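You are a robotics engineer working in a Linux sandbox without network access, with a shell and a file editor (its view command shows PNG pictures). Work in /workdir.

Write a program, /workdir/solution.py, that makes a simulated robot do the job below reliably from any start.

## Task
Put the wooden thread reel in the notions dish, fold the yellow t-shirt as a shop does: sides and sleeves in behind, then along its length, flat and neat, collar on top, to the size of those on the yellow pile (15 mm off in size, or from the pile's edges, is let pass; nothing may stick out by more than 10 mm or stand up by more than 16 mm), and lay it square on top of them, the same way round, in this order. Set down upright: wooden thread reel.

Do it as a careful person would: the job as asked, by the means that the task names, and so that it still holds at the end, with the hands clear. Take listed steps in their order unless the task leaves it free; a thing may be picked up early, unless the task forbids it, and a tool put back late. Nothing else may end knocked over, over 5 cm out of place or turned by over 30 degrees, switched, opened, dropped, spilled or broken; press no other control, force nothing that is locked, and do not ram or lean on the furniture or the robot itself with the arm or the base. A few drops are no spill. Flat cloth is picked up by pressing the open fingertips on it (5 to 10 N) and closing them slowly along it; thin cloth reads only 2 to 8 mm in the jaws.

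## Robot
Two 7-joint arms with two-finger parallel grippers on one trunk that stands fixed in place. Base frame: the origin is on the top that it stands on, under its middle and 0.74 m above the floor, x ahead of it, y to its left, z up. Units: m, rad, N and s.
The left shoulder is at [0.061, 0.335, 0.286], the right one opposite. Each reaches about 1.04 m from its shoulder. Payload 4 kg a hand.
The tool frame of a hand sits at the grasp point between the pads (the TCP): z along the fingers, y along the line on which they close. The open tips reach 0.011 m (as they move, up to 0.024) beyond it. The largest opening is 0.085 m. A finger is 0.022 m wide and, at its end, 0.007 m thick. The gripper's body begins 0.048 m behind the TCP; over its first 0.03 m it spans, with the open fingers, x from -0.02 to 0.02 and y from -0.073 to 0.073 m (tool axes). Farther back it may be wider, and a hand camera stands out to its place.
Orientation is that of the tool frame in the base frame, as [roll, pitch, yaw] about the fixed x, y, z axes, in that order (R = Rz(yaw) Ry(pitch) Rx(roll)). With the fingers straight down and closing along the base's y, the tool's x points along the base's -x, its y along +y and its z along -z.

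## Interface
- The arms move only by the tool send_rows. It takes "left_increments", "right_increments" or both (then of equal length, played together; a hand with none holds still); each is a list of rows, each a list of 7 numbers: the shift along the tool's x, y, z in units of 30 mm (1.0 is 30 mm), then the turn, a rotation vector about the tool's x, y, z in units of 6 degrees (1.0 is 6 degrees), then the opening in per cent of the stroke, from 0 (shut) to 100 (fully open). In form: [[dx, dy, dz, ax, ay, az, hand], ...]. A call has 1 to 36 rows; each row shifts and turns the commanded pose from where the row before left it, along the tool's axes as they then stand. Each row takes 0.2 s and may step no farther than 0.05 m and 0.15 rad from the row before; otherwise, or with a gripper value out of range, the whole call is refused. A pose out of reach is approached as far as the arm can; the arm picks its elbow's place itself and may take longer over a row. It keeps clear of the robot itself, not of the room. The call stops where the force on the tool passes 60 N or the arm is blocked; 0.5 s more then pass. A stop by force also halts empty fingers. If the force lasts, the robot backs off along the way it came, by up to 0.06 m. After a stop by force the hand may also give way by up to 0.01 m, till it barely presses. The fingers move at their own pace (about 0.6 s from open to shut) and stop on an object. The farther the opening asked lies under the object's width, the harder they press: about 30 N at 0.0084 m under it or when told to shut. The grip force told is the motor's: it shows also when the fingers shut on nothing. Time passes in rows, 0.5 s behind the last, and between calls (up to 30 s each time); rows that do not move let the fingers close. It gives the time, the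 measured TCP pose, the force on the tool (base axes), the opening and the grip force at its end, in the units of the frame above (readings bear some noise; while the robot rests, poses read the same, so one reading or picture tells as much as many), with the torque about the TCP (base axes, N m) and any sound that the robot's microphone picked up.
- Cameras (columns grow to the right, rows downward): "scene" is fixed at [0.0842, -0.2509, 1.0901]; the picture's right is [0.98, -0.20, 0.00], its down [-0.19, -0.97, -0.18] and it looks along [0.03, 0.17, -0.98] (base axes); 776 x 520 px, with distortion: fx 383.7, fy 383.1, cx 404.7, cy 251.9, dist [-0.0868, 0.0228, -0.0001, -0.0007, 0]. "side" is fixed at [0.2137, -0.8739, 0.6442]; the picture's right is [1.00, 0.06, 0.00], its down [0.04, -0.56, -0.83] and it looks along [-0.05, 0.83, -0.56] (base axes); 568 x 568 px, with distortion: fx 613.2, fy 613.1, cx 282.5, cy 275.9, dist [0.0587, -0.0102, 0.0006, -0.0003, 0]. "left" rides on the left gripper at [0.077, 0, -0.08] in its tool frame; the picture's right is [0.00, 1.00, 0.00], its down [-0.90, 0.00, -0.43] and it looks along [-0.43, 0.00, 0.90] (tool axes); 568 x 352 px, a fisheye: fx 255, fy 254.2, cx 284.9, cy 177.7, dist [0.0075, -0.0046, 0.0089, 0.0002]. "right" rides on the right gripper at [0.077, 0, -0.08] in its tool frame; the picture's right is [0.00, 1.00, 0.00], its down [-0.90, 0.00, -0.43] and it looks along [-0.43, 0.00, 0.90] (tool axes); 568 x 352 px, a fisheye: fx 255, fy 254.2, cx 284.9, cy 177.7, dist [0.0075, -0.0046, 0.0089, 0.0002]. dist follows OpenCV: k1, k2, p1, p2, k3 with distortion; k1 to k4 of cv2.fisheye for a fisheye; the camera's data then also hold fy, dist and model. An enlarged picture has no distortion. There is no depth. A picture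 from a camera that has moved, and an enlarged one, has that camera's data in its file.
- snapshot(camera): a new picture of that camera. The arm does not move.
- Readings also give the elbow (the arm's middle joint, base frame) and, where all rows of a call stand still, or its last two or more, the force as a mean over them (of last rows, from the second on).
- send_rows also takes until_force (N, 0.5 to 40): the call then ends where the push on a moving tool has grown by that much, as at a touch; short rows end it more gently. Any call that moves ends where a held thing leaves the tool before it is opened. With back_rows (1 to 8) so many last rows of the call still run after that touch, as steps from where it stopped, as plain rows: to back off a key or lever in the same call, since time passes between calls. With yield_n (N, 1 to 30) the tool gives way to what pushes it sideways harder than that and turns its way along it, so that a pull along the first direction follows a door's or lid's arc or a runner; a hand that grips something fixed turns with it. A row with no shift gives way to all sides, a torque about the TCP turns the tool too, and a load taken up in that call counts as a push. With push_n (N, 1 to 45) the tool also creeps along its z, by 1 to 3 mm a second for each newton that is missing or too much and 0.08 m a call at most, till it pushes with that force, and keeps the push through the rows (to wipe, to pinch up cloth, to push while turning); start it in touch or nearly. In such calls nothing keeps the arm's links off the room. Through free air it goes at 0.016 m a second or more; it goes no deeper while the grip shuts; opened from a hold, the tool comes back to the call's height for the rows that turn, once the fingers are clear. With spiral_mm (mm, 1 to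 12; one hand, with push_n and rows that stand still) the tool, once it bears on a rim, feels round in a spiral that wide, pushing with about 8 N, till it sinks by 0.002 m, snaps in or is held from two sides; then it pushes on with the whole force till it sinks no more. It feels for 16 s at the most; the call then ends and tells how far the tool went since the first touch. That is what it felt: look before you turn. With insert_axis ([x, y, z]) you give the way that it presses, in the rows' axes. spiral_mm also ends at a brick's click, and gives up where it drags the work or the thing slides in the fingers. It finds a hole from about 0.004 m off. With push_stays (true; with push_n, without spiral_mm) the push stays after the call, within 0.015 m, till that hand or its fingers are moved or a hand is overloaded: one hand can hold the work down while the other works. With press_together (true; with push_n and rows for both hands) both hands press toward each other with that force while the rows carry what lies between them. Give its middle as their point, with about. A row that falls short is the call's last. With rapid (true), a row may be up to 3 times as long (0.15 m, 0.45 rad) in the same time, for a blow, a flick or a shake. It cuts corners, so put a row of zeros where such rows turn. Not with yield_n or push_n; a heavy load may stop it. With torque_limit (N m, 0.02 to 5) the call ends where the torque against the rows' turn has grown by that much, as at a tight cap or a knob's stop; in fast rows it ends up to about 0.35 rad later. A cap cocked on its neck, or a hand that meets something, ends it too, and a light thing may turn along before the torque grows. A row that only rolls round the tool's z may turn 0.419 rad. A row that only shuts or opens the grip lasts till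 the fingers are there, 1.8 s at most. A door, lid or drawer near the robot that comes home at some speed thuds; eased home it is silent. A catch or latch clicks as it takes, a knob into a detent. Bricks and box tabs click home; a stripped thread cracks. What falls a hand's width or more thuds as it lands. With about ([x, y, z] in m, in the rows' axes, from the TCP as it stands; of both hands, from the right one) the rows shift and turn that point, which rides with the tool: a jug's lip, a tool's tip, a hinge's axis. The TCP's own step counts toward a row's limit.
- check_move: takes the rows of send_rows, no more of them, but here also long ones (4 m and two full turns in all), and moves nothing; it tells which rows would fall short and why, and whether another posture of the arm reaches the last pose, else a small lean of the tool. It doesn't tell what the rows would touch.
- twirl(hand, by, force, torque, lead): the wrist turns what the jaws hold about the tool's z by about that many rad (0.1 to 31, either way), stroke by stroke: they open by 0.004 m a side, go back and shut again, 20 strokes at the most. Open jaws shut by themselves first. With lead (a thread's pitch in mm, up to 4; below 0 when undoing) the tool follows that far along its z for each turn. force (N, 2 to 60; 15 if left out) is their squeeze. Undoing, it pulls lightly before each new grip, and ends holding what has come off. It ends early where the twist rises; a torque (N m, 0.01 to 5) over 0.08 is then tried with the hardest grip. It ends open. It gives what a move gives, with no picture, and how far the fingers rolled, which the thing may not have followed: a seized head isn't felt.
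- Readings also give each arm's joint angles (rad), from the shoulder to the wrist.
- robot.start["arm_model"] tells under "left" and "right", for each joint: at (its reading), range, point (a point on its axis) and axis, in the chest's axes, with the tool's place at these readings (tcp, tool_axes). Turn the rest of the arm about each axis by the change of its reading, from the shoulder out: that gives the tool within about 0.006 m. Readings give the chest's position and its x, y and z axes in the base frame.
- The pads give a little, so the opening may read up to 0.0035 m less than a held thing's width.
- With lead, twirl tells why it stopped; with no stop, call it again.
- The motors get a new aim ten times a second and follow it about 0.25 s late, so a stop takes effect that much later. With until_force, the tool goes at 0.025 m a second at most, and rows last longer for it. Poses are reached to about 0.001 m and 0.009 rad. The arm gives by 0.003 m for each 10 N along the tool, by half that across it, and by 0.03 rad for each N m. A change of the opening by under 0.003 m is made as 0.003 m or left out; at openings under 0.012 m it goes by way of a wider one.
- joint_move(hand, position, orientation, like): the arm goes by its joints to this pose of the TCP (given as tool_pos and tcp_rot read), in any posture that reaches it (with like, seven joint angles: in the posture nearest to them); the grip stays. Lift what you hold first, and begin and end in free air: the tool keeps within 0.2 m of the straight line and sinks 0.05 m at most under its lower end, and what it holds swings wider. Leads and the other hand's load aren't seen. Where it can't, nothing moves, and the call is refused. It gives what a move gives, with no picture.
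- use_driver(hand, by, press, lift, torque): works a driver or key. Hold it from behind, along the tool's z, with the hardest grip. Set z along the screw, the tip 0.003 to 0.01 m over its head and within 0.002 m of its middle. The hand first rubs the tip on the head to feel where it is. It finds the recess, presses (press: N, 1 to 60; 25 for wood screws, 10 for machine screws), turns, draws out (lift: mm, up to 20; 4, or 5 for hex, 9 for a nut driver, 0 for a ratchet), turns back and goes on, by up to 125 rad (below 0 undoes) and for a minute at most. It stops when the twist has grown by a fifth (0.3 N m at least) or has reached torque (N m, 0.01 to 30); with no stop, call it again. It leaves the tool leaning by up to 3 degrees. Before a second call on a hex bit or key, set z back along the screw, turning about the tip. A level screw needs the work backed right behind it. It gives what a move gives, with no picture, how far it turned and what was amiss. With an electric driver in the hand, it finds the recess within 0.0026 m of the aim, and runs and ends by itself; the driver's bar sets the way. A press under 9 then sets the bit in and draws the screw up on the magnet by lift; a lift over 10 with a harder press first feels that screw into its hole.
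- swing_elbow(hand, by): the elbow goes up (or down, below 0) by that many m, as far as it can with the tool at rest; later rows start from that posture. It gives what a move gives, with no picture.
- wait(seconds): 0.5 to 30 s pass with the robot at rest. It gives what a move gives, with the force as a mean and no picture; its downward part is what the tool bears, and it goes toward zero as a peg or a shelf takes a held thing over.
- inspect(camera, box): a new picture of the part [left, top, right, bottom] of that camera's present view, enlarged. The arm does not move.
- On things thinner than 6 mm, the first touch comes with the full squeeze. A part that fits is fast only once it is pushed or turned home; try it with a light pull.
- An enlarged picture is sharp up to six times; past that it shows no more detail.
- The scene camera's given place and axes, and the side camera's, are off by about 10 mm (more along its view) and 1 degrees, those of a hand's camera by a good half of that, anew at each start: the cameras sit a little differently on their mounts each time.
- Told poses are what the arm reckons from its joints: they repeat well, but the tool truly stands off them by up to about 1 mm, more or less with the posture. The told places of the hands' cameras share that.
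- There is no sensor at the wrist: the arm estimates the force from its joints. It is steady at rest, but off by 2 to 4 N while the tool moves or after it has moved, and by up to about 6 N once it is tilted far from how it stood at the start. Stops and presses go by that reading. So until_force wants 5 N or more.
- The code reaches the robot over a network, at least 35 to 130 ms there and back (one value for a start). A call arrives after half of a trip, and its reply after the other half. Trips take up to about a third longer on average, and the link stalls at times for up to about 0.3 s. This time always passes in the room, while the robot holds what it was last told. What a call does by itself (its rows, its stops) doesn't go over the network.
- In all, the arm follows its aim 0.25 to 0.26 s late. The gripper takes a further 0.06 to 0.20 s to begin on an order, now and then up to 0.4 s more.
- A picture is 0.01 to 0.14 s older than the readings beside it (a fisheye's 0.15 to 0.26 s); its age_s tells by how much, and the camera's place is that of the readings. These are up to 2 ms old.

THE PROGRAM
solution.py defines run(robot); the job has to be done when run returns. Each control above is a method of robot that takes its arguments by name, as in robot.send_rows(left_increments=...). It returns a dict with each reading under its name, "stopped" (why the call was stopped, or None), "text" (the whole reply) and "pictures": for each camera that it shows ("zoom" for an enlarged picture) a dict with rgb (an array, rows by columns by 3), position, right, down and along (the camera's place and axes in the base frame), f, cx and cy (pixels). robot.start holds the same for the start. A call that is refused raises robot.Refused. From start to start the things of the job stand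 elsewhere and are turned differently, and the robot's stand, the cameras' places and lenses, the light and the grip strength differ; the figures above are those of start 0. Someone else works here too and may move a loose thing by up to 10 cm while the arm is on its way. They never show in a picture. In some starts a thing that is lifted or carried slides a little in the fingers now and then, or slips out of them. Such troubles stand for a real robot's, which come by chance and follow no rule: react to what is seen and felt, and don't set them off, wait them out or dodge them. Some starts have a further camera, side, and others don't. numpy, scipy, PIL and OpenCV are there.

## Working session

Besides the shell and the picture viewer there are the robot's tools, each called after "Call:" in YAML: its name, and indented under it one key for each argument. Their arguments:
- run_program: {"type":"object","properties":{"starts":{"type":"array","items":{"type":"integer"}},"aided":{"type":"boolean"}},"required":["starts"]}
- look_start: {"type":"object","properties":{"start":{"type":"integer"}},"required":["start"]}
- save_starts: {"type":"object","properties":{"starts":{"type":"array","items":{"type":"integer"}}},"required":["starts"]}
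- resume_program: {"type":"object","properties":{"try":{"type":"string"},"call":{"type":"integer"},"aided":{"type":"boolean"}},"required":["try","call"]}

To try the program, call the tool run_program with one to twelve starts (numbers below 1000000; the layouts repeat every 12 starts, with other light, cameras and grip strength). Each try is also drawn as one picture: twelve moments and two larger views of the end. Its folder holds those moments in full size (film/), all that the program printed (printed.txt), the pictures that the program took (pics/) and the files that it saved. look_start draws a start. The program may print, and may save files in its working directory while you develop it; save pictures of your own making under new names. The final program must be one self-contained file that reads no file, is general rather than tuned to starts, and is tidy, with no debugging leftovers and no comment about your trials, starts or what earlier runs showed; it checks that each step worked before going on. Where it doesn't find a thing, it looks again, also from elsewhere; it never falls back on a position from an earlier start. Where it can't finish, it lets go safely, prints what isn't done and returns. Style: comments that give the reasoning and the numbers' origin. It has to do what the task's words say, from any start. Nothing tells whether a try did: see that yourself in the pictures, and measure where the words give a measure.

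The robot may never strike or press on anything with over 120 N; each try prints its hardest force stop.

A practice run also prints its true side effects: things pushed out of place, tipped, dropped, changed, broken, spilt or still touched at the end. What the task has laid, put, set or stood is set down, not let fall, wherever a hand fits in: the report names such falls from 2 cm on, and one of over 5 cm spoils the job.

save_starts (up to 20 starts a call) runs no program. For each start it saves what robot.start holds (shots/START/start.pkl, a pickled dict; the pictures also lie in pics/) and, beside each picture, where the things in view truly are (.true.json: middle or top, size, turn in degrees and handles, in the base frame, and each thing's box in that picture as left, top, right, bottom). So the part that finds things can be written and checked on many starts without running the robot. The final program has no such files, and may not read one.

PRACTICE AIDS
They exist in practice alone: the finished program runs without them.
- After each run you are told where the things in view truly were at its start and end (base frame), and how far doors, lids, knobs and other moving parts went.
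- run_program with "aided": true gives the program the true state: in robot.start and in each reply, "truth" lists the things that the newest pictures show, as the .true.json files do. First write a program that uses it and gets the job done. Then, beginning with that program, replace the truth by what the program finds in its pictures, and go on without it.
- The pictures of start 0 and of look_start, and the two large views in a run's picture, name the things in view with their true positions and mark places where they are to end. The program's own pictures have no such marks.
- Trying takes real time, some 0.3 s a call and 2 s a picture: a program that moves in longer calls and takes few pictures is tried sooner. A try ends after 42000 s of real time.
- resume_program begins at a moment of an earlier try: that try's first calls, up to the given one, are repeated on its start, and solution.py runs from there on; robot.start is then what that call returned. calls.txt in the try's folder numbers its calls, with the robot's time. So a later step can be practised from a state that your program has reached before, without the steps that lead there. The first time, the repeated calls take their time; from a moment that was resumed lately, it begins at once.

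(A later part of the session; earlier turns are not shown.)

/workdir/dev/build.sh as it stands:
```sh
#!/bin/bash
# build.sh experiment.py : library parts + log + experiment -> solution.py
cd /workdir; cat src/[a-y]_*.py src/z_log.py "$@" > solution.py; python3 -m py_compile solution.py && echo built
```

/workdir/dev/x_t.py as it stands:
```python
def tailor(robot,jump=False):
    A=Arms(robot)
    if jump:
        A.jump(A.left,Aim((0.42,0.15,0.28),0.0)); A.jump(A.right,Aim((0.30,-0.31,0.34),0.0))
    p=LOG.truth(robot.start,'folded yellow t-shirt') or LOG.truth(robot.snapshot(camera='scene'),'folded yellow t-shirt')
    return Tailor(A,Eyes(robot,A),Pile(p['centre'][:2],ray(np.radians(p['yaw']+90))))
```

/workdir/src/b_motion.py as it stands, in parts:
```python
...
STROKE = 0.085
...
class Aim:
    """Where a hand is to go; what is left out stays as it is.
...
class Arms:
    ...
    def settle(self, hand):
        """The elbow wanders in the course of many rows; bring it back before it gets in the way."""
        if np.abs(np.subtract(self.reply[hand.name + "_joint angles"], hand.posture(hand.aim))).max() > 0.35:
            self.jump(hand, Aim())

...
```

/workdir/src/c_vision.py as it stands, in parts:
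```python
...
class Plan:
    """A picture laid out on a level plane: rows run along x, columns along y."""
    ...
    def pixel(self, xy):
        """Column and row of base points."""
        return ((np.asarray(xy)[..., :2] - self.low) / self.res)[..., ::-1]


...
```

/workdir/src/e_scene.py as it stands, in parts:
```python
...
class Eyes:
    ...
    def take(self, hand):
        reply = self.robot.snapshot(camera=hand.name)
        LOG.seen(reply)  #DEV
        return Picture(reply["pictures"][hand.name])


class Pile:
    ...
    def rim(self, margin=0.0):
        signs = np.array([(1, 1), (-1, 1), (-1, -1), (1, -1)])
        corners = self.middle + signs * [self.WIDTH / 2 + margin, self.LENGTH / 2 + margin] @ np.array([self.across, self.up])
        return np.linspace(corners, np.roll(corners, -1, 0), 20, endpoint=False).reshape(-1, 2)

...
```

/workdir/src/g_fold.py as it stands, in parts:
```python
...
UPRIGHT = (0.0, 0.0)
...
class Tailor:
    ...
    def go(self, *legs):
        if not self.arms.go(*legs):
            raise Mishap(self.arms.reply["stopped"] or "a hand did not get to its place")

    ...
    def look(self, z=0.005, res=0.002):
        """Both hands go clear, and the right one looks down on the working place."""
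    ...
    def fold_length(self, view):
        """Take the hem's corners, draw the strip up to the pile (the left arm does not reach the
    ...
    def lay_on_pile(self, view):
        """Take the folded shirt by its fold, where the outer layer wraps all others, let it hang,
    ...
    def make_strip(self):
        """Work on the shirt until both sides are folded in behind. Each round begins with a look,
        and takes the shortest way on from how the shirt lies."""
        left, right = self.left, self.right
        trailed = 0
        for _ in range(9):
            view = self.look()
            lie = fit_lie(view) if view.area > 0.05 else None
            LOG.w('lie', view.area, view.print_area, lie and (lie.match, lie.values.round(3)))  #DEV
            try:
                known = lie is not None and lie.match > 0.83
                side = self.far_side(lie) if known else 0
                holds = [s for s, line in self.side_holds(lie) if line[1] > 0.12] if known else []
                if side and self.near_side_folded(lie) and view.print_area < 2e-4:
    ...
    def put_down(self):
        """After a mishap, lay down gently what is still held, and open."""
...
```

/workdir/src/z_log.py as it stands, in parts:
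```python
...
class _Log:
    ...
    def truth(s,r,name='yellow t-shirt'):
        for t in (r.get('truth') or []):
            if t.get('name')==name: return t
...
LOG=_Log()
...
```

```bash
cd /workdir; cat dev/e12.py dev/e16.py dev/rows.py dev/see.sh dev/see2.sh dev/dryr.py dev/dry.py dev/top.py; cat shots/0/pics/000_scene.true.json | head -120
```

```text
def run(robot):
    T=tailor(robot,True)
    try: T.make_strip()
    except GiveUp as e: LOG.step('GIVEUP')
    T.look(0.01); print(' '.join(LOG.steps))
def transfer(T):
    L,R=T.left,T.right; v=T.look(0.015,0.001); pile=T.pile
    mid=v.cloth.mean(0); up=Y_AXIS; gap=0.036
    pts={}; aims={}
    for h,sx in ((L,X_AXIS),(R,-X_AXIS)):
        c=v.edge(mid+up*0.05,sx)-sx*0.022; pts[h]=v.edge(c,up,0.003)-up*0.026
        if h is R: pts[h][1]=-0.028
        aims[h]=Aim(at(pts[h]+up*gap/2,0),0.0,None,-sx*0.15)
    LOG.mark(v,aims)
    T.go({R:Aim((0.22,-0.05,0.16),0.0,gap,(0.15,0)),L:Aim((0.42,-0.03,0.14),0.0,gap,(-0.15,0))})
    T.pinch(aims,gap,0.001); T.carry({h:Aim(at(h.aim.pos,0.05)) for h in aims}); LOG.side(T); LOG.w('gaps',T.arms.gap(L),T.arms.gap(R))
    c0=(L.aim.pos+R.aim.pos)[:2]/2; half=np.linalg.norm(L.aim.pos-R.aim.pos)/2; a0=bearing(L.aim.pos-R.aim.pos); LOG.w('half',half)
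    def both(c,z,a,tilt=0.0,splay=0.2,speed=0.18):
        e=ray(a); f=left_of(e)
        return {L:Aim(at(c+e*half,z),a,None,-splay*e+tilt*f),R:Aim(at(c-e*half,z),a,None,splay*e+tilt*f),'speed':speed}
    f=left_of(ray(a0)); a1=bearing(pile.up)%(2*np.pi)-np.pi/2
    T.carry(both(c0-f*0.03,0.11,a0),both(c0-f*0.09,0.18,a0),both(c0-f*0.12,0.26,a0+0.2)); LOG.side(T)
    near=pile.middle+pile.up*0.10
    T.carry(both(pile.middle,0.26,a1,0.3),both(near,0.255,a1,0.5)); LOG.side(T)
    T.carry(both(near-pile.up*0.02,0.22,a1,0.5),both(near-pile.up*0.08,0.185,a1,0.3),both(near-pile.up*0.15,0.125,a1,0.1),both(near-pile.up*0.19,0.066,a1,0,speed=0.1)); LOG.side(T)
    T.release({h:-pile.up for h in aims},0.02,0.03)
    T.go({h:Aim(h.aim.pos+[0.03,0,0.08]) for h in aims})
    T.go({L:Aim((0.45,0.30,0.3),0.0,STROKE,UPRIGHT),R:Aim((0.26,0.05,0.27),0.0,STROKE,UPRIGHT)})
    p=T.eyes.take(R); pl=Plan(p,(0.02,-0.1),(0.40,0.32),0.06,0.001); LOG.img('end',pl.rgb[::-1,::-1])
    T.go({R:Aim((0.42,-0.05,0.12),0.0,STROKE,(-0.7,0.3))}); T.eyes.take(R); LOG.side(T)
def run(robot):
    T=tailor(robot); LOG.zoom=True
    transfer(T); print(LOG.t['top_z'],LOG.t['corners'])
# rows.py TRY [width] [first] [last]: one row of debug views per start
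import sys,glob,cv2,numpy as np
runs=sorted(glob.glob(f'/workdir/runs/{sys.argv[1]}*'),key=lambda r:int(r.split('start')[1])); w=int(sys.argv[2]) if len(sys.argv)>2 else 200
a=int(sys.argv[3]) if len(sys.argv)>3 else 0; b=int(sys.argv[4]) if len(sys.argv)>4 else None
rows=[]
for r in runs:
    row=[]
    for f in sorted(glob.glob(r+'/d*.jpg'))[a:b]:
        im=cv2.imread(f); H,W=im.shape[:2]; im=cv2.resize(im[int(H*.08):int(H*.82),int(W*.25):int(W*.97)],(w,int(w*.66)),interpolation=cv2.INTER_AREA)
        cv2.putText(im,r.split('start')[1]+':'+f.split('/')[-1][1:3],(2,11),0,0.4,(0,0,0),1); row.append(im)
    n=1700//w
    rows+=[row[i:i+n] for i in range(0,len(row),n)]
n=max(map(len,rows)); cv2.imwrite('/workdir/pics/a.png',np.vstack([np.hstack(r+[np.zeros_like(r[0])]*(n-len(r))) for r in rows]))
#!/bin/bash
# see.sh [run|-] [cols] [width] [crop of zooms: x0 y0 x1 y1]: log and pictures of the newest (or given) run
cd /workdir; r=runs/${1:-$(ls runs | tail -1)}; [ "$1" = "-" ] && r=runs/$(ls runs | tail -1)
grep -v '^    [TLR] ' $r/log.txt | cut -c1-130; tail -1 $r/calls.txt
python3 - $r ${2:-3} ${3:-500} ${4:-90} ${5:-140} ${6:-470} ${7:-440} <<'P'
import sys,glob,cv2,numpy as np,re
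r=sys.argv[1]; cols,w,x0,y0,x1,y1=map(int,sys.argv[2:]); h=int(w*(y1-y0)/(x1-x0))
first=int(re.findall(r'FIRST (\d+)',open(r+'/log.txt').read()+' FIRST 0')[0])
z=sorted(glob.glob(r+'/pics/*_zoom.png')); n=open(r+'/log.txt').read().count('ZOOM'); z=z[len(z)-n:]
ims=[cv2.resize(cv2.imread(f)[y0:y1,x0:x1],(w,h),interpolation=cv2.INTER_CUBIC) for f in z]
for f in sorted(glob.glob(r+'/d*.jpg')):
    im=cv2.imread(f); H,W=im.shape[:2]; im=im[int(H*0.1):int(H*0.85),:int(W*0.8)]; s=min(w/im.shape[1],h/im.shape[0]); im=cv2.resize(im,None,fx=s,fy=s,interpolation=cv2.INTER_AREA)
    ims.append(cv2.copyMakeBorder(im,0,max(0,h-im.shape[0]),0,max(0,w-im.shape[1]),0)[:h,:w])
ims+=[np.zeros_like(ims[0])]*(-len(ims)%cols)
cv2.imwrite('pics/a.png',np.vstack([np.hstack(ims[i:i+cols]) for i in range(0,len(ims),cols)]))
P
#!/bin/bash
# see2.sh N crop... : see.sh plus the last N hand pictures
cd /workdir; n=$1; shift; dev/see.sh - 4 420 "$@" | grep -v 'arrived=True\|jump'; r=runs/$(ls runs | tail -1); grep '^    T \[' $r/log.txt | uniq | cut -c5-148; python3 - $r $n <<'P'
import sys,glob,cv2,numpy as np
r=sys.argv[1]; a=cv2.imread('pics/a.png'); b=np.hstack([cv2.resize(cv2.imread(f),(560,347)) for f in sorted(glob.glob(r+'/pics/*_right.png')+glob.glob(r+'/pics/*_left.png'))[-int(sys.argv[2]):]])
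cv2.imwrite('pics/a.png',np.vstack([a,cv2.copyMakeBorder(b,0,0,0,a.shape[1]-b.shape[1],0)]))
P
"""Dry run from the end state of a try: dryr.py RUN"""
import sys,re,glob,os,tempfile,importlib.util,numpy as np
sys.path.insert(0,'/workdir/dev'); from dry import *
run=sys.argv[1]; st=int(run.split('start')[1])%12
f=Fake(st,sorted(glob.glob(f'/workdir/runs/{run}/pics/*_right.png'))[-1][:-4])
log=open(f'/workdir/runs/{run}/log.txt').read().split('\n')
T=[l for l in log if l.startswith('    T ')]
if T:
    m=re.match(r'\s+T (\[\[.*\]\]) neck (\[.*?\])',T[-1])
    for t in f.r['truth']:
        if t['name']=='yellow t-shirt': t['own_corners']=eval(m[1]); t['neck']=eval(m[2])
for h,c in (('left','L'),('right','R')):
    l=[l for l in log if l.startswith(f'    {c} [')][-1]
    f.r[h+'_tool_pos']=f.start[h+'_tool_pos']=eval(l[6:l.index(']')+1]); f.r[h+'_tcp_rot']=f.start[h+'_tcp_rot']=[np.pi,0,0]
spec=importlib.util.spec_from_file_location('sol','/workdir/solution.py'); m=importlib.util.module_from_spec(spec); spec.loader.exec_module(m)
os.chdir("/tmp"); os.system('rm -rf /tmp/dry; mkdir /tmp/dry'); os.chdir('/tmp/dry'); m.run(f); os.system("cut -c1-70 log.txt | grep -c . ")
"""Dry run of solution.py against a fake robot: ideal motion, fixed pictures. Catches coding errors and row limits."""
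import sys,pickle,numpy as np,os,importlib.util,json,tempfile
sys.path.insert(0,'/workdir/dev')
from cam import load
from scipy.spatial.transform import Rotation as Rot
class Fake:
    class Refused(Exception): pass
    def __init__(s,start=0,pic='/workdir/runs/004_start0/pics/006_left'):
        s.start=pickle.load(open(f'/workdir/shots/{start}/start.pkl','rb')); s.r=dict(s.start); s.pic=load(pic)
        s.start['truth']=s.r['truth']=json.load(open(f'/workdir/shots/{start}/pics/000_scene.true.json'))['things']
    def send_rows(s,left_increments=None,right_increments=None,**k):
        s.r=dict(s.r)
        for h,rows in (('left',left_increments),('right',right_increments)):
            if not rows: continue
            json.dumps(rows); assert len(rows)<=36
            p=np.array(s.r[h+'_tool_pos']); R=Rot.from_euler('xyz',s.r[h+'_tcp_rot'])
            for r in rows:
                r=np.array(r); assert np.linalg.norm(r[:3])*0.03<=(0.15 if k.get('rapid') else 0.05) and np.linalg.norm(r[3:6])*np.radians(6)<=0.15 and 0<=r[6]<=100,r
                p=p+R.apply(r[:3]*0.03); R=R*Rot.from_rotvec(r[3:6]*np.radians(6))
            s.r[h+'_tool_pos']=p.tolist(); s.r[h+'_tcp_rot']=R.as_euler('xyz').tolist(); s.r[h+'_finger_gap']=max(r[6]*0.00085,0.004); n=len(rows)
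        s.r['clock']+=n*0.2+0.6; return s.r
    def joint_move(s,hand,position,orientation,like):
        json.dumps([position,orientation,like]); s.r=dict(s.r); s.r[hand+'_tool_pos']=position; s.r[hand+'_tcp_rot']=orientation; s.r[hand+'_joint angles']=like; return s.r
    def snapshot(s,camera): return {**s.r,'pictures':{camera:s.pic}}
    def inspect(s,camera,box): return {**s.r,'pictures':{'zoom':s.pic}}
    def wait(s,seconds): return s.r
if __name__=='__main__':
    spec=importlib.util.spec_from_file_location('sol','/workdir/solution.py'); m=importlib.util.module_from_spec(spec); spec.loader.exec_module(m)
    os.chdir(tempfile.mkdtemp()); m.run(Fake(*([0,sys.argv[1]] if len(sys.argv)>1 else []))); os.system("grep '^\\[' log.txt | cut -c1-80")
# top.py run [index of right/left pic] [x0 y0 x1 y1] [z]
exec(open('/workdir/dev/off.py').read())
run=sys.argv[1]; f=sys.argv[2] if len(sys.argv)>2 else '-1'
f=pics(run,'right')[int(f)] if f.lstrip('-').isdigit() else f'/workdir/runs/{run}/pics/{f}.png'
b=[float(v) for v in sys.argv[3:7]] or [0.04,-0.54,0.44,-0.06]; z=float(sys.argv[7]) if len(sys.argv)>7 else 0.008
pl=Plan(pic(f),b[:2],b[2:],z,0.0006)
save('a.png',[grid(pl,pl.rgb)],1)
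{"time_s": 0.0, "things": [{"name": "wooden thread reel", "centre": [0.191, 0.326, 0.025], "size": [0.036, 0.036, 0.05], "yaw": 66.0, "tilt": 0, "foot_top_z": [0.0, 0.05], "box": [396, 116, 407, 135]}, {"name": "notions dish", "top": [0.297, 0.296, 0.004], "size": [0.088, 0.088], "yaw": 75.0}, {"name": "yellow t-shirt", "centre": [0.242, -0.264, 0.029], "corners": [[0.155, -0.287, 0.017], [0.288, -0.353, 0.003], [0.354, -0.226, 0.005], [0.207, -0.186, 0.009]], "top_z": 0.093, "own_corners": [[0.301, -0.241, 0.002], [0.281, -0.305, 0.002], [0.249, -0.35, 0.004], [0.218, -0.237, 0.001]], "lies_open": 0.22, "neck": [0.234, -0.325, 0.027], "box": [431, 288, 496, 354]}, {"name": "notions dish", "centre": [0.297, 0.296, 0.014], "size": [0.1, 0.1, 0.028], "yaw": 75.0, "tilt": 0, "foot_top_z": [0.0, 0.028], "box": [420, 113, 455, 148]}, {"name": "folded yellow t-shirt", "centre": [0.192, 0.058, 0.03], "size": [0.18, 0.199, 0.02], "yaw": 111.0, "tilt": 0, "foot_top_z": [0.02, 0.041], "box": [381, 171, 446, 246]}, {"name": "folded yellow t-shirt", "centre": [0.196, 0.063, 0.01], "size": [0.18, 0.199, 0.02], "yaw": 109.0, "tilt": 0, "foot_top_z": [-0.002, 0.022]}]}
```

View /workdir/start0/pics/000_scene.png

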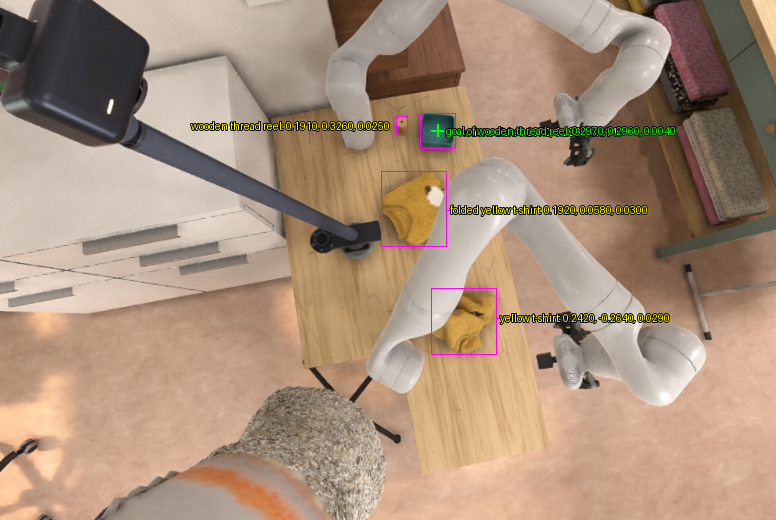

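```bash
cd /workdir; python3 dev/rows.py 015 240; grep -h STEP runs/015_start*/log.txt | tr '\n' ' '; for s in 0 3 5 9; do grep '^lie\|^span\|^flaps' runs/015_start$s/log.txt | cut -c1-120; tail -1 runs/015_start$s/calls.txt; done
```

```text
STEP trail STEP trail STEP across STEP trail STEP across STEP trail STEP across STEP side STEP MISHAP a hand did not get to its place STEP side STEP MISHAP no cloth lies where a corner was expected STEP trail STEP across STEP trail STEP across STEP side STEP MISHAP a hand did not get to its place STEP GIVEUP STEP trail STEP trail STEP across STEP trail STEP across STEP trail STEP across STEP side STEP crease STEP far STEP MISHAP a hand did not get to its place STEP far STEP MISHAP a hand did not get to its place STEP far STEP trail STEP trail STEP across STEP crease STEP crease STEP crease STEP crease STEP far STEP trail STEP trail STEP across STEP trail STEP across STEP trail STEP across STEP side STEP MISHAP a hand did not get to its place STEP side STEP MISHAP a hand did not get to its place STEP side STEP MISHAP no cloth lies where a corner was expected STEP side STEP MISHAP a hand did not get to its place STEP trail STEP MISHAP a hand did not get to its place STEP GIVEUP lie 0.027572 0.0 None
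lie 0.037364 0.0 None
span 0.3811979101099282
lie 0.062436 0.0 (np.float64(0.8967674661105318), array([-0.044, -0.456, -2.293,  0.072,  0.064]))
span 0.45211502751655974
lie 0.07714 0.0 (np.float64(0.9416058394160584), array([ 0.288, -0.214,  0.743,  0.083,  0.072]))
span 0.43735419237344086
lie 0.07231599999999999 0.0 (np.float64(0.8828953434762563), array([ 0.297, -0.422, -0.512,  0.106,  0.056]))
lie 0.070092 0.000472 (np.float64(0.8421774931381518), array([ 0.297, -0.423, -0.508,  0.091,  0.061]))
lie 0.07231599999999999 0.0 (np.float64(0.8842056507642427), array([ 0.296, -0.423, -0.517,  0.113,  0.055]))
span 0.4726372457536326
lie 0.068664 0.0 (np.float64(0.899663946231397), array([ 0.257, -0.246,  0.801,  0.152,  0.03 ]))
span 0.4385139059635168
lie 0.06840399999999999 0.0 (np.float64(0.8931851135814403), array([ 0.266, -0.427, -0.653,  0.046,  0.07 ]))
96 289.1 s snapshot
lie 0.027152 0.0 None
lie 0.036864 0.0 None
span 0.3759017828786268
lie 0.048895999999999995 0.0 None
span 0.4301577097306513
lie 0.059336 0.000744 (np.float64(0.8378238341968912), array([-0.044, -0.184,  2.306,  0.027,  0.079]))
span 0.4435387414654875
lie 0.07450799999999999 0.0 (np.float64(0.9429245283018868), array([ 0.051, -0.53 , -1.962,  0.101,  0.056]))
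lie 0.10388399999999999 0.001852 (np.float64(0.955249569707401), array([ 0.238, -0.451, -1.44 ,  0.158,  0.049]))
lie 0.094008 0.0 (np.float64(0.9612903225806452), array([ 0.217, -0.476, -1.388,  0.16 ,  0.044]))
flaps [np.float64(0.017453693831524536), np.float64(0.09355516305529266)]
lie 0.09417199999999999 0.0 (np.float64(0.959546313799622), array([ 0.216, -0.476, -1.388,  0.159,  0.043]))
flaps [np.float64(0.018772382336665838), np.float64(0.09720953926982046)]
lie 0.094236 0.0 (np.float64(0.9621068586585828), array([ 0.217, -0.476, -1.385,  0.164,  0.042]))
flaps [np.float64(0.018815045964860305), np.float64(0.09412278752605457)]
81 250.2 s snapshot
lie 0.027392 0.0 None
lie 0.036216 0.0 None
span 0.30891986077646
lie 0.0756 0.0 (np.float64(0.9145955716222323), array([ 0.15 , -0.565, -1.64 ,  0.167,  0.056]))
lie 0.09444 0.000576 (np.float64(0.9630885122410546), array([ 0.211, -0.474, -1.464,  0.159,  0.051]))
lie 0.0957 0.0 (np.float64(0.9584580838323353), array([ 0.216, -0.478, -1.467,  0.162,  0.054]))
lie 0.09671199999999999 0.000768 (np.float64(0.9634281492427041), array([ 0.21 , -0.475, -1.494,  0.131,  0.06 ]))
lie 0.095464 0.0 (np.float64(0.9647808167853128), array([ 0.217, -0.476, -1.458,  0.146,  0.057]))
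flaps [np.float64(0.027099376969451), np.float64(0.08448107483243128)]
59 177.4 s snapshot
lie 0.028475999999999998 0.0 None
lie 0.035148 0.0 None
span 0.3892829830473816
lie 0.063748 0.0 (np.float64(0.9054263565891473), array([ 0.263, -0.441, -0.549,  0.114,  0.055]))
span 0.4113000837985673
lie 0.07714 0.0019679999999999997 (np.float64(0.8951079770824152), array([ 0.315, -0.212,  0.78 ,  0.068,  0.101]))
span 0.4772012169094583
lie 0.074512 0.0 (np.float64(0.9284053928405392), array([ 0.306, -0.438, -0.523,  0.207,  0.023]))
lie 0.074736 0.0 (np.float64(0.9219399538106235), array([ 0.307, -0.438, -0.509,  0.195,  0.027]))
lie 0.069696 0.0012 (np.float64(0.8339366515837104), array([ 0.309, -0.441, -0.493,  0.209,  0.017]))
lie 0.074584 0.0 (np.float64(0.9290382819794585), array([ 0.304, -0.439, -0.528,  0.205,  0.023]))
lie 0.044624 3.9999999999999996e-05 None
76 206.8 s snapshot
```

View /workdir/pics/a.png

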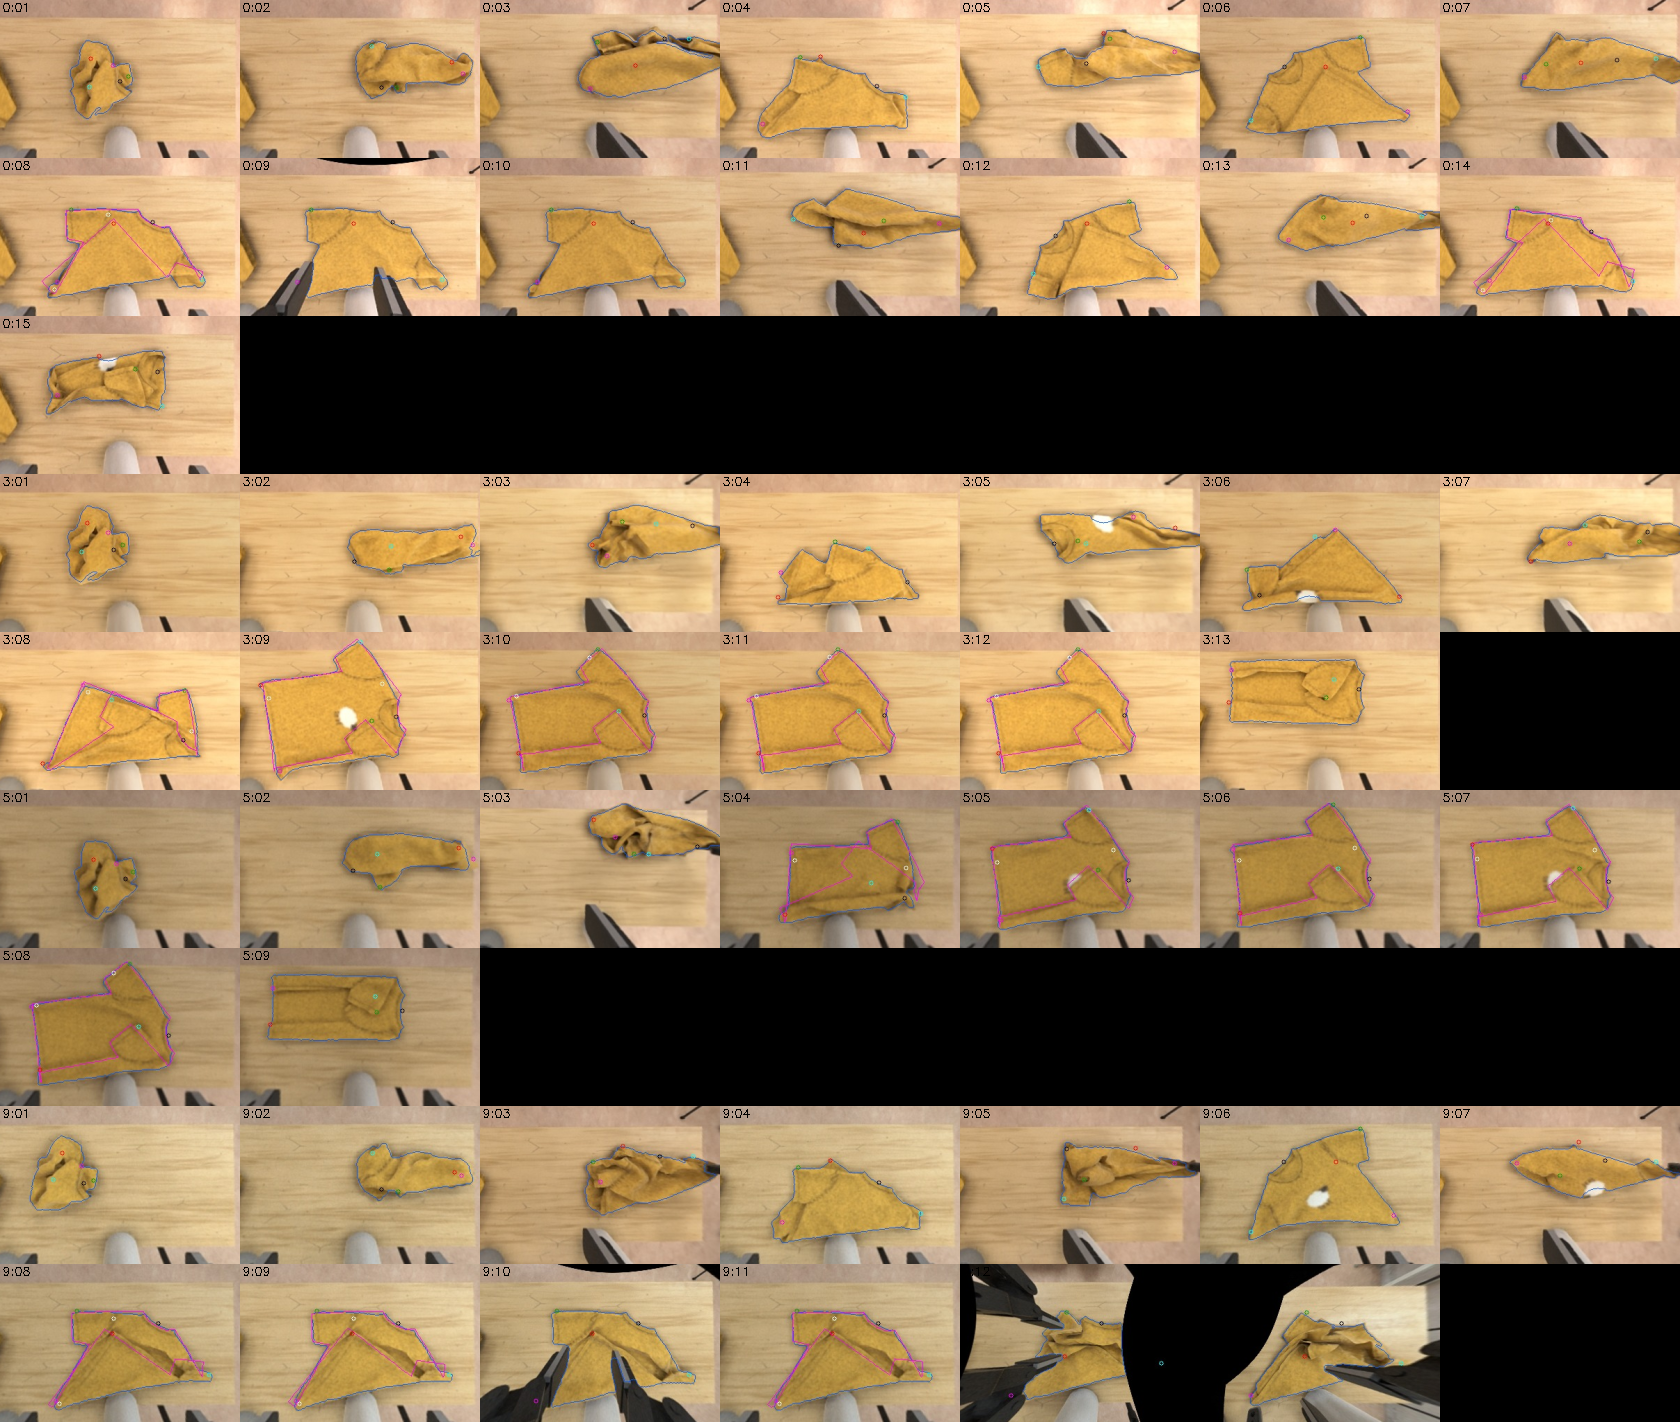

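```bash
cd /workdir; sed -i 's/for _ in range(9):/for _ in range(14):/' src/g_fold.py
cat >> dev/x_t.py <<'E'
def end_views(T):
    L,R=T.left,T.right; m=T.pile.middle
    T.arms.go({h:Aim(h.aim.pos+[0.03,0,0.08]) for h in (L,R)})
    T.arms.go({L:Aim((0.45,0.32,0.3),0.0,STROKE,UPRIGHT),R:Aim((m[0]+0.03,m[1]-0.03,0.27),0.0,STROKE,UPRIGHT)}); T.arms.settle(R)
    p=T.eyes.take(R); pl=Plan(p,m-0.17,m+0.17,0.06,0.0007); im=pl.rgb.copy()
    for g,c in ((0,(0,0,255)),(0.015,(255,0,0))): cv2.polylines(im,[np.round(pl.pixel(T.pile.rim(g))).astype(np.int32)],True,c,1)
    cv2.imwrite('end0.jpg',im[::-1,::-1,::-1].copy())
    T.arms.go({R:Aim((m[0]+0.20,m[1]-0.10,0.12),0.0,STROKE,(-0.6,0.3))}); cv2.imwrite('end1.jpg',T.eyes.take(R).rgb[::-1,::-1,::-1].copy())
    t=LOG.t; print(t['top_z'],[np.round((np.array(c[:2])-m)@np.array([T.pile.across,T.pile.up]).T*1000).astype(int).tolist() for c in t['corners']])
E
cat > dev/e18.py <<'E'
def run(robot):
    T=tailor(robot,True)
    try:
        T.make_strip()
        LOG.step('length'); T.fold_length(T.look(0.008,0.001))
        LOG.step('pile'); T.lay_on_pile(T.look(0.015,0.001))
        end_views(T)
    except (GiveUp,Mishap) as e:
        LOG.step(f'END {e}'); T.put_down(); T.look(0.01)
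    print(''.join(s[0] for s in LOG.steps))
E
dev/build.sh dev/x_t.py dev/e18.py; cat > /tmp/e.py <<'E'
def run(robot):
    T=tailor(robot,True); LOG.t=LOG.truth(robot.start); end_views(T)
E
dev/build.sh dev/x_t.py /tmp/e.py; python3 dev/dry.py | tail -3;  dev/build.sh dev/x_t.py dev/e18.py
```

```text
built
built
[3.4 r0] jump 
[5.2 r0] go 6 rows {} arrived=True 
0.093 [[-309, 158], [-418, 58], [-323, -49], [-233, 73]]
built
```

Call:
run_program:
  starts: [0,1,2,4,6,7,9,11]
  aided: true

```text
start 0: the program crashed; ended at 104 s after 38 calls; force stops 0; side effects: none; picture: runs/022_start0/film.png
truly, at the start (base frame, m): wooden thread reel middle [0.191, 0.326, 0.025], turned 66.0 degrees; notions dish top [0.297, 0.296, 0.004], turned 75.0 degrees; yellow t-shirt middle [0.242, -0.264, 0.029], its own corners (two of the hem, then the upper outer ends) [[0.301, -0.241, 0.002], [0.281, -0.305, 0.002], [0.249, -0.35, 0.004], [0.218, -0.237, 0.001]], the middle of its top edge [0.234, -0.325, 0.027], 22% lying open; notions dish middle [0.297, 0.296, 0.014], turned 75.0 degrees; folded yellow t-shirt middle [0.192, 0.058, 0.03], turned 111.0 degrees; folded yellow t-shirt middle [0.196, 0.063, 0.01], turned 109.0 degrees
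truly, at the end (base frame, m): wooden thread reel middle [0.191, 0.326, 0.025], turned 66.0 degrees; notions dish top [0.297, 0.296, 0.004], turned 75.0 degrees; yellow t-shirt middle [0.199, -0.411, 0.016], its own corners (two of the hem, then the upper outer ends) [[0.155, -0.212, 0.009], [0.365, -0.294, 0.009], [0.27, -0.446, 0.004], [0.197, -0.44, 0.001]], the middle of its top edge [0.172, -0.479, 0.002], 42% lying open; folded yellow t-shirt middle [0.192, 0.058, 0.03], turned 111.0 degrees; folded yellow t-shirt middle [0.196, 0.063, 0.01], turned 109.0 degrees; ewe body middle [-0.038, -0.215, -0.27], turned 98.0 degrees
truly, parts that move: dress form torso turns from 0 (shut) to 360 (open) degrees: -0 at the start, -0 to -0 on the way, -0 at the end
Traceback (most recent call last):
  File "solution.py", line 930, in run
    T.make_strip()
    ~~~~~~~~~~~~^^
  File "solution.py", line 824, in make_strip
    view = self.look()
  File "solution.py", line 605, in look
    self.arms.settle(self.right)
    ~~~~~~~~~~~~~~~~^^^^^^^^^^^^
  File "solution.py", line 165, in settle
    self.jump(hand, Aim())
    ~~~~~~~~~^^^^^^^^^^^^^
  File "solution.py", line 155, in jump
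    self.reply = self.robot.joint_move(
                 ~~~~~~~~~~~~~~~~~~~~~^
Refused: it found no way there; nothing moved

start 1: the program ran to its end; ended at 278 s after 98 calls; force stops 0; side effects: none; picture: runs/022_start1/film.png
truly, at the start (base frame, m): wooden thread reel middle [0.17, 0.37, 0.025], turned 100.0 degrees; notions dish top [0.285, 0.368, 0.004], turned 99.0 degrees; yellow t-shirt middle [0.216, -0.143, 0.029], its own corners (two of the hem, then the upper outer ends) [[0.271, -0.112, 0.002], [0.26, -0.178, 0.002], [0.234, -0.227, 0.004], [0.189, -0.119, 0.001]], the middle of its top edge [0.216, -0.204, 0.027], 22% lying open; red thread drawer middle [0.195, 0.6, 0.262], slid to 0.0 (shut 0.0, open 0.129); red bobbins drawer middle [0.195, 0.6, 0.354], slid to 0.0 (shut 0.0, open 0.129); red beads drawer middle [0.195, 0.6, 0.17], slid to 0.0 (shut 0.0, open 0.129); pink thread drawer middle [0.195, 0.715, 0.262], slid to 0.0 (shut 0.0, open 0.129); pink bobbins drawer middle [0.195, 0.715, 0.354], slid to 0.0 (shut 0.0, open 0.129); pink beads drawer middle [0.195, 0.715, 0.17], slid to 0.0 (shut 0.0, open 0.129); folded yellow t-shirt middle [0.228, 0.125, 0.03], turned 73.0 degrees; red buttons drawer middle [0.195, 0.6, 0.078], slid to 0.0 (shut 0.0, open 0.129); folded yellow t-shirt middle [0.238, 0.131, 0.01], turned 71.0 degrees; pink buttons drawer middle [0.195, 0.715, 0.078], slid to 0.0 (shut 0.0, open 0.129); notions dish middle [0.285, 0.368, 0.014], turned 99.0 degrees
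truly, at the end (base frame, m): wooden thread reel middle [0.17, 0.37, 0.025], turned 100.0 degrees; notions dish top [0.285, 0.368, 0.004], turned 99.0 degrees; yellow t-shirt middle [0.252, 0.115, 0.053], its own corners (two of the hem, then the upper outer ends) [[0.155, 0.072, 0.047], [0.237, 0.206, 0.044], [0.229, 0.112, 0.046], [0.201, 0.145, 0.045]], the middle of its top edge [0.138, 0.148, 0.042], 34% lying open; folded yellow t-shirt middle [0.228, 0.125, 0.03], turned 73.0 degrees; folded yellow t-shirt middle [0.238, 0.131, 0.01], turned 71.0 degrees; notions dish middle [0.285, 0.368, 0.014], turned 99.0 degrees; red bobbins drawer middle [0.195, 0.6, 0.354], slid to 0.0 (shut 0.0, open 0.129); red thread drawer middle [0.195, 0.6, 0.262], slid to 0.0 (shut 0.0, open 0.129); red beads drawer middle [0.195, 0.6, 0.17], slid to 0.0 (shut 0.0, open 0.129)
truly, parts that move: red thread drawer slides from 0 (shut) to 129 (open) mm: 0 at the start, 0 to 0 on the way, 0 at the end; red bobbins drawer slides from 0 (shut) to 129 (open) mm: 0 at the start, 0 to 0 on the way, 0 at the end; red beads drawer slides from 0 (shut) to 129 (open) mm: 0 at the start, 0 to 0 on the way, 0 at the end; pink thread drawer slides from 0 (shut) to 129 (open) mm: 0 at the start, 0 to 0 on the way, 0 at the end; pink bobbins drawer slides from 0 (shut) to 129 (open) mm: 0 at the start, 0 to 0 on the way, 0 at the end; pink beads drawer slides from 0 (shut) to 129 (open) mm: 0 at the start, 0 to 0 on the way, 0 at the end; red buttons drawer slides from 0 (shut) to 129 (open) mm: 0 at the start, 0 to 0 on the way, 0 at the end; pink buttons drawer slides from 0 (shut) to 129 (open) mm: 0 at the start, 0 to 0 on the way, 0 at the end
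0.076 [[-98, 75], [-87, -104], [89, -111], [89, 73]]
ttatatascflp

start 2: the program ran to its end; ended at 189 s after 65 calls; force stops 0; side effects: sheep shirt is still touched; picture: runs/022_start2/film.png
truly, at the start (base frame, m): wooden thread reel middle [0.176, 0.341, 0.025], turned 52.0 degrees; notions dish top [0.313, 0.347, 0.004], turned 57.0 degrees; yellow t-shirt middle [0.192, -0.18, 0.029], its own corners (two of the hem, then the upper outer ends) [[0.248, -0.148, 0.002], [0.237, -0.214, 0.002], [0.212, -0.264, 0.004], [0.165, -0.157, 0.001]], the middle of its top edge [0.194, -0.242, 0.027], 21% lying open; folded yellow t-shirt middle [0.218, 0.117, 0.03], turned 105.0 degrees; folded yellow t-shirt middle [0.222, 0.121, 0.01], turned 102.0 degrees
truly, at the end (base frame, m): wooden thread reel middle [0.176, 0.341, 0.025], turned 52.0 degrees; notions dish top [0.313, 0.347, 0.004], turned 57.0 degrees; yellow t-shirt middle [0.141, -0.06, 0.026], its own corners (two of the hem, then the upper outer ends) [[0.163, -0.024, 0.002], [0.137, 0.039, 0.038], [0.15, -0.002, 0.012], [0.121, 0.0, 0.018]], the middle of its top edge [0.113, 0.005, 0.002], 20% lying open; folded yellow t-shirt middle [0.218, 0.117, 0.03], turned 105.0 degrees; folded yellow t-shirt middle [0.222, 0.121, 0.01], turned 102.0 degrees; notions dish middle [0.313, 0.347, 0.014], turned 57.0 degrees
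truly, parts that move: dress form torso turns from 0 (shut) to 360 (open) degrees: -0 at the start, -0 to -0 on the way, -0 at the end; red thread drawer slides from 0 (shut) to 129 (open) mm: 0 at the start, 0 to 0 on the way, 0 at the end; red bobbins drawer slides from 0 (shut) to 129 (open) mm: 0 at the start, 0 to 0 on the way, 0 at the end; red beads drawer slides from 0 (shut) to 129 (open) mm: 0 at the start, 0 to 0 on the way, 0 at the end
ttaccflpE

start 4: the program ran to its end; ended at 320 s after 110 calls; force stops 0; side effects: none; picture: runs/022_start4/film.png
truly, at the start (base frame, m): wooden thread reel middle [0.171, 0.362, 0.025], turned 81.0 degrees; notions dish top [0.338, 0.361, 0.004], turned 90.0 degrees; yellow t-shirt middle [0.244, -0.195, 0.029], its own corners (two of the hem, then the upper outer ends) [[0.301, -0.166, 0.002], [0.287, -0.232, 0.002], [0.26, -0.28, 0.004], [0.217, -0.171, 0.001]], the middle of its top edge [0.242, -0.257, 0.027], 21% lying open; folded yellow t-shirt middle [0.228, 0.122, 0.03], turned 98.0 degrees; folded yellow t-shirt middle [0.233, 0.126, 0.01], turned 96.0 degrees; notions dish middle [0.338, 0.361, 0.014], turned 90.0 degrees
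truly, at the end (base frame, m): wooden thread reel middle [0.171, 0.362, 0.025], turned 81.0 degrees; notions dish top [0.338, 0.361, 0.004], turned 90.0 degrees; yellow t-shirt middle [0.236, 0.123, 0.053], its own corners (two of the hem, then the upper outer ends) [[0.207, 0.019, 0.017], [0.176, 0.164, 0.049], [0.195, 0.115, 0.045], [0.161, 0.082, 0.042]], the middle of its top edge [0.119, 0.136, 0.033], 36% lying open; folded yellow t-shirt middle [0.228, 0.122, 0.03], turned 98.0 degrees; folded yellow t-shirt middle [0.233, 0.126, 0.01], turned 96.0 degrees; notions dish middle [0.338, 0.361, 0.014], turned 90.0 degrees; red bobbins drawer middle [0.195, 0.6, 0.354], slid to 0.0 (shut 0.0, open 0.129); red thread drawer middle [0.195, 0.6, 0.262], slid to 0.0 (shut 0.0, open 0.129); red beads drawer middle [0.195, 0.6, 0.17], slid to 0.0 (shut 0.0, open 0.129)
truly, parts that move: dress form torso turns from 0 (shut) to 360 (open) degrees: -0 at the start, -0 to -0 on the way, -0 at the end; red beads drawer slides from 0 (shut) to 129 (open) mm: 0 at the start, 0 to 0 on the way, 0 at the end; red buttons drawer slides from 0 (shut) to 129 (open) mm: 0 at the start, 0 to 0 on the way, 0 at the end; red bobbins drawer slides from 0 (shut) to 129 (open) mm: 0 at the start, 0 to 0 on the way, 0 at the end; red thread drawer slides from 0 (shut) to 129 (open) mm: 0 at the start, 0 to 0 on the way, 0 at the end
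0.077 [[103, 80], [-89, 85], [-79, -93], [86, -96]]
ttaMtatasccflp

start 6: the program ran to its end; ended at 601 s after 191 calls; force stops 0; side effects: sheep shirt is still touched; picture: runs/022_start6/film.png
truly, at the start (base frame, m): wooden thread reel middle [0.192, 0.351, 0.025], turned 67.0 degrees; notions dish top [0.301, 0.334, 0.004], turned 78.0 degrees; yellow t-shirt middle [0.229, -0.22, 0.029], its own corners (two of the hem, then the upper outer ends) [[0.284, -0.189, 0.002], [0.273, -0.255, 0.002], [0.248, -0.304, 0.004], [0.201, -0.196, 0.001]], the middle of its top edge [0.229, -0.282, 0.027], 21% lying open; folded yellow t-shirt middle [0.228, 0.133, 0.03], turned 84.0 degrees; folded yellow t-shirt middle [0.235, 0.14, 0.01], turned 81.0 degrees; notions dish middle [0.301, 0.334, 0.014], turned 78.0 degrees
truly, at the end (base frame, m): wooden thread reel middle [0.192, 0.351, 0.025], turned 67.0 degrees; notions dish top [0.301, 0.334, 0.004], turned 78.0 degrees; yellow t-shirt middle [0.185, -0.346, 0.007], its own corners (two of the hem, then the upper outer ends) [[0.257, -0.26, 0.011], [0.107, -0.153, 0.02], [0.343, -0.254, 0.005], [0.198, -0.551, 0.003]], the middle of its top edge [0.261, -0.474, 0.002], 57% lying open; folded yellow t-shirt middle [0.228, 0.133, 0.03], turned 84.0 degrees; folded yellow t-shirt middle [0.235, 0.14, 0.01], turned 81.0 degrees; notions dish middle [0.301, 0.334, 0.014], turned 78.0 degrees
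truly, parts that move: dress form torso turns from 0 (shut) to 360 (open) degrees: -0 at the start, -0 to -0 on the way, -0 at the end
ttatMtatatatatatatatatatataE

start 7: the program ran to its end; ended at 549 s after 188 calls; force stops 0; side effects: none; picture: runs/022_start7/film.png
truly, at the start (base frame, m): wooden thread reel middle [0.154, 0.346, 0.025], turned 106.0 degrees; notions dish top [0.332, 0.311, 0.004], turned 111.0 degrees; yellow t-shirt middle [0.264, -0.218, 0.029], its own corners (two of the hem, then the upper outer ends) [[0.327, -0.212, 0.002], [0.29, -0.268, 0.002], [0.247, -0.303, 0.004], [0.248, -0.186, 0.001]], the middle of its top edge [0.239, -0.275, 0.027], 22% lying open; folded yellow t-shirt middle [0.201, 0.101, 0.03], turned 97.0 degrees; folded yellow t-shirt middle [0.205, 0.106, 0.01], turned 94.0 degrees
truly, at the end (base frame, m): wooden thread reel middle [0.154, 0.346, 0.025], turned 106.0 degrees; notions dish top [0.332, 0.311, 0.004], turned 111.0 degrees; yellow t-shirt middle [0.21, -0.014, 0.036], its own corners (two of the hem, then the upper outer ends) [[0.166, -0.032, 0.018], [0.201, 0.091, 0.043], [0.164, 0.046, 0.042], [0.172, 0.026, 0.047]], the middle of its top edge [0.099, 0.023, 0.011], 34% lying open; folded yellow t-shirt middle [0.201, 0.101, 0.03], turned 97.0 degrees; folded yellow t-shirt middle [0.205, 0.106, 0.01], turned 94.0 degrees; notions dish middle [0.332, 0.311, 0.014], turned 111.0 degrees
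truly, parts that move: dress form torso turns from 0 (shut) to 360 (open) degrees: -0 at the start, -0 to -0 on the way, -0 at the end; red thread drawer slides from 0 (shut) to 129 (open) mm: 0 at the start, 0 to 0 on the way, 0 at the end; red bobbins drawer slides from 0 (shut) to 129 (open) mm: 0 at the start, 0 to 0 on the way, 0 at the end; red beads drawer slides from 0 (shut) to 129 (open) mm: 0 at the start, 0 to 0 on the way, 0 at the end; red buttons drawer slides from 0 (shut) to 129 (open) mm: 0 at the start, 0 to 0 on the way, 0 at the end
ttatatatMtatatatatatMtacflpE

start 9: the program ran to its end; ended at 513 s after 173 calls; force stops 0; side effects: none; picture: runs/022_start9/film.png
truly, at the start (base frame, m): wooden thread reel middle [0.174, 0.385, 0.025], turned 64.0 degrees; notions dish top [0.284, 0.309, 0.004], turned 98.0 degrees; yellow t-shirt middle [0.271, -0.165, 0.029], its own corners (two of the hem, then the upper outer ends) [[0.334, -0.159, 0.002], [0.297, -0.215, 0.002], [0.254, -0.25, 0.004], [0.255, -0.133, 0.001]], the middle of its top edge [0.246, -0.222, 0.027], 21% lying open; folded yellow t-shirt middle [0.214, 0.108, 0.03], turned 67.0 degrees; folded yellow t-shirt middle [0.227, 0.113, 0.01], turned 64.0 degrees
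truly, at the end (base frame, m): wooden thread reel middle [0.174, 0.385, 0.025], turned 64.0 degrees; notions dish top [0.284, 0.309, 0.004], turned 98.0 degrees; yellow t-shirt middle [0.211, -0.311, 0.004], its own corners (two of the hem, then the upper outer ends) [[0.148, -0.563, 0.009], [0.288, -0.324, 0.018], [0.096, -0.085, 0.005], [0.405, -0.405, 0.008]], the middle of its top edge [0.302, -0.193, 0.002], 72% lying open; folded yellow t-shirt middle [0.214, 0.108, 0.03], turned 67.0 degrees; folded yellow t-shirt middle [0.227, 0.113, 0.01], turned 64.0 degrees; notions dish middle [0.284, 0.309, 0.014], turned 98.0 degrees
truly, parts that move: dress form torso turns from 0 (shut) to 360 (open) degrees: -0 at the start, -0 to -0 on the way, -0 at the end
ttatatatataMtascsctataMtaE

start 11: the program ran to its end; ended at 196 s after 71 calls; force stops 0; side effects: none; picture: runs/022_start11/film.png
truly, at the start (base frame, m): wooden thread reel middle [0.207, 0.329, 0.025], turned 113.0 degrees; notions dish top [0.319, 0.324, 0.004], turned 121.0 degrees; yellow t-shirt middle [0.238, -0.216, 0.029], its own corners (two of the hem, then the upper outer ends) [[0.299, -0.199, 0.002], [0.273, -0.26, 0.002], [0.236, -0.302, 0.004], [0.217, -0.187, 0.001]], the middle of its top edge [0.224, -0.276, 0.027], 21% lying open; folded yellow t-shirt middle [0.237, 0.067, 0.03], turned 62.0 degrees; folded yellow t-shirt middle [0.251, 0.069, 0.01], turned 59.0 degrees
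truly, at the end (base frame, m): wooden thread reel middle [0.207, 0.329, 0.025], turned 113.0 degrees; notions dish top [0.319, 0.324, 0.004], turned 121.0 degrees; yellow t-shirt middle [0.258, 0.054, 0.052], its own corners (two of the hem, then the upper outer ends) [[0.177, 0.026, 0.043], [0.255, 0.161, 0.048], [0.245, 0.071, 0.046], [0.213, 0.098, 0.048]], the middle of its top edge [0.15, 0.106, 0.042], 35% lying open; folded yellow t-shirt middle [0.237, 0.067, 0.03], turned 62.0 degrees; folded yellow t-shirt middle [0.251, 0.069, 0.01], turned 59.0 degrees; notions dish middle [0.319, 0.324, 0.014], turned 121.0 degrees; red bobbins drawer middle [0.195, 0.6, 0.354], slid to 0.0 (shut 0.0, open 0.129); red thread drawer middle [0.195, 0.6, 0.262], slid to 0.0 (shut 0.0, open 0.129); red beads drawer middle [0.195, 0.6, 0.17], slid to 0.0 (shut 0.0, open 0.129)
truly, parts that move: dress form torso turns from 0 (shut) to 360 (open) degrees: -0 at the start, -0 to -0 on the way, -0 at the end; red beads drawer slides from 0 (shut) to 129 (open) mm: 0 at the start, 0 to 0 on the way, 0 at the end; red bobbins drawer slides from 0 (shut) to 129 (open) mm: 0 at the start, 0 to 0 on the way, 0 at the end; red thread drawer slides from 0 (shut) to 129 (open) mm: 0 at the start, 0 to 0 on the way, 0 at the end
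0.076 [[-100, 79], [-88, -108], [84, -109], [89, 80]]
ttaccflp
```

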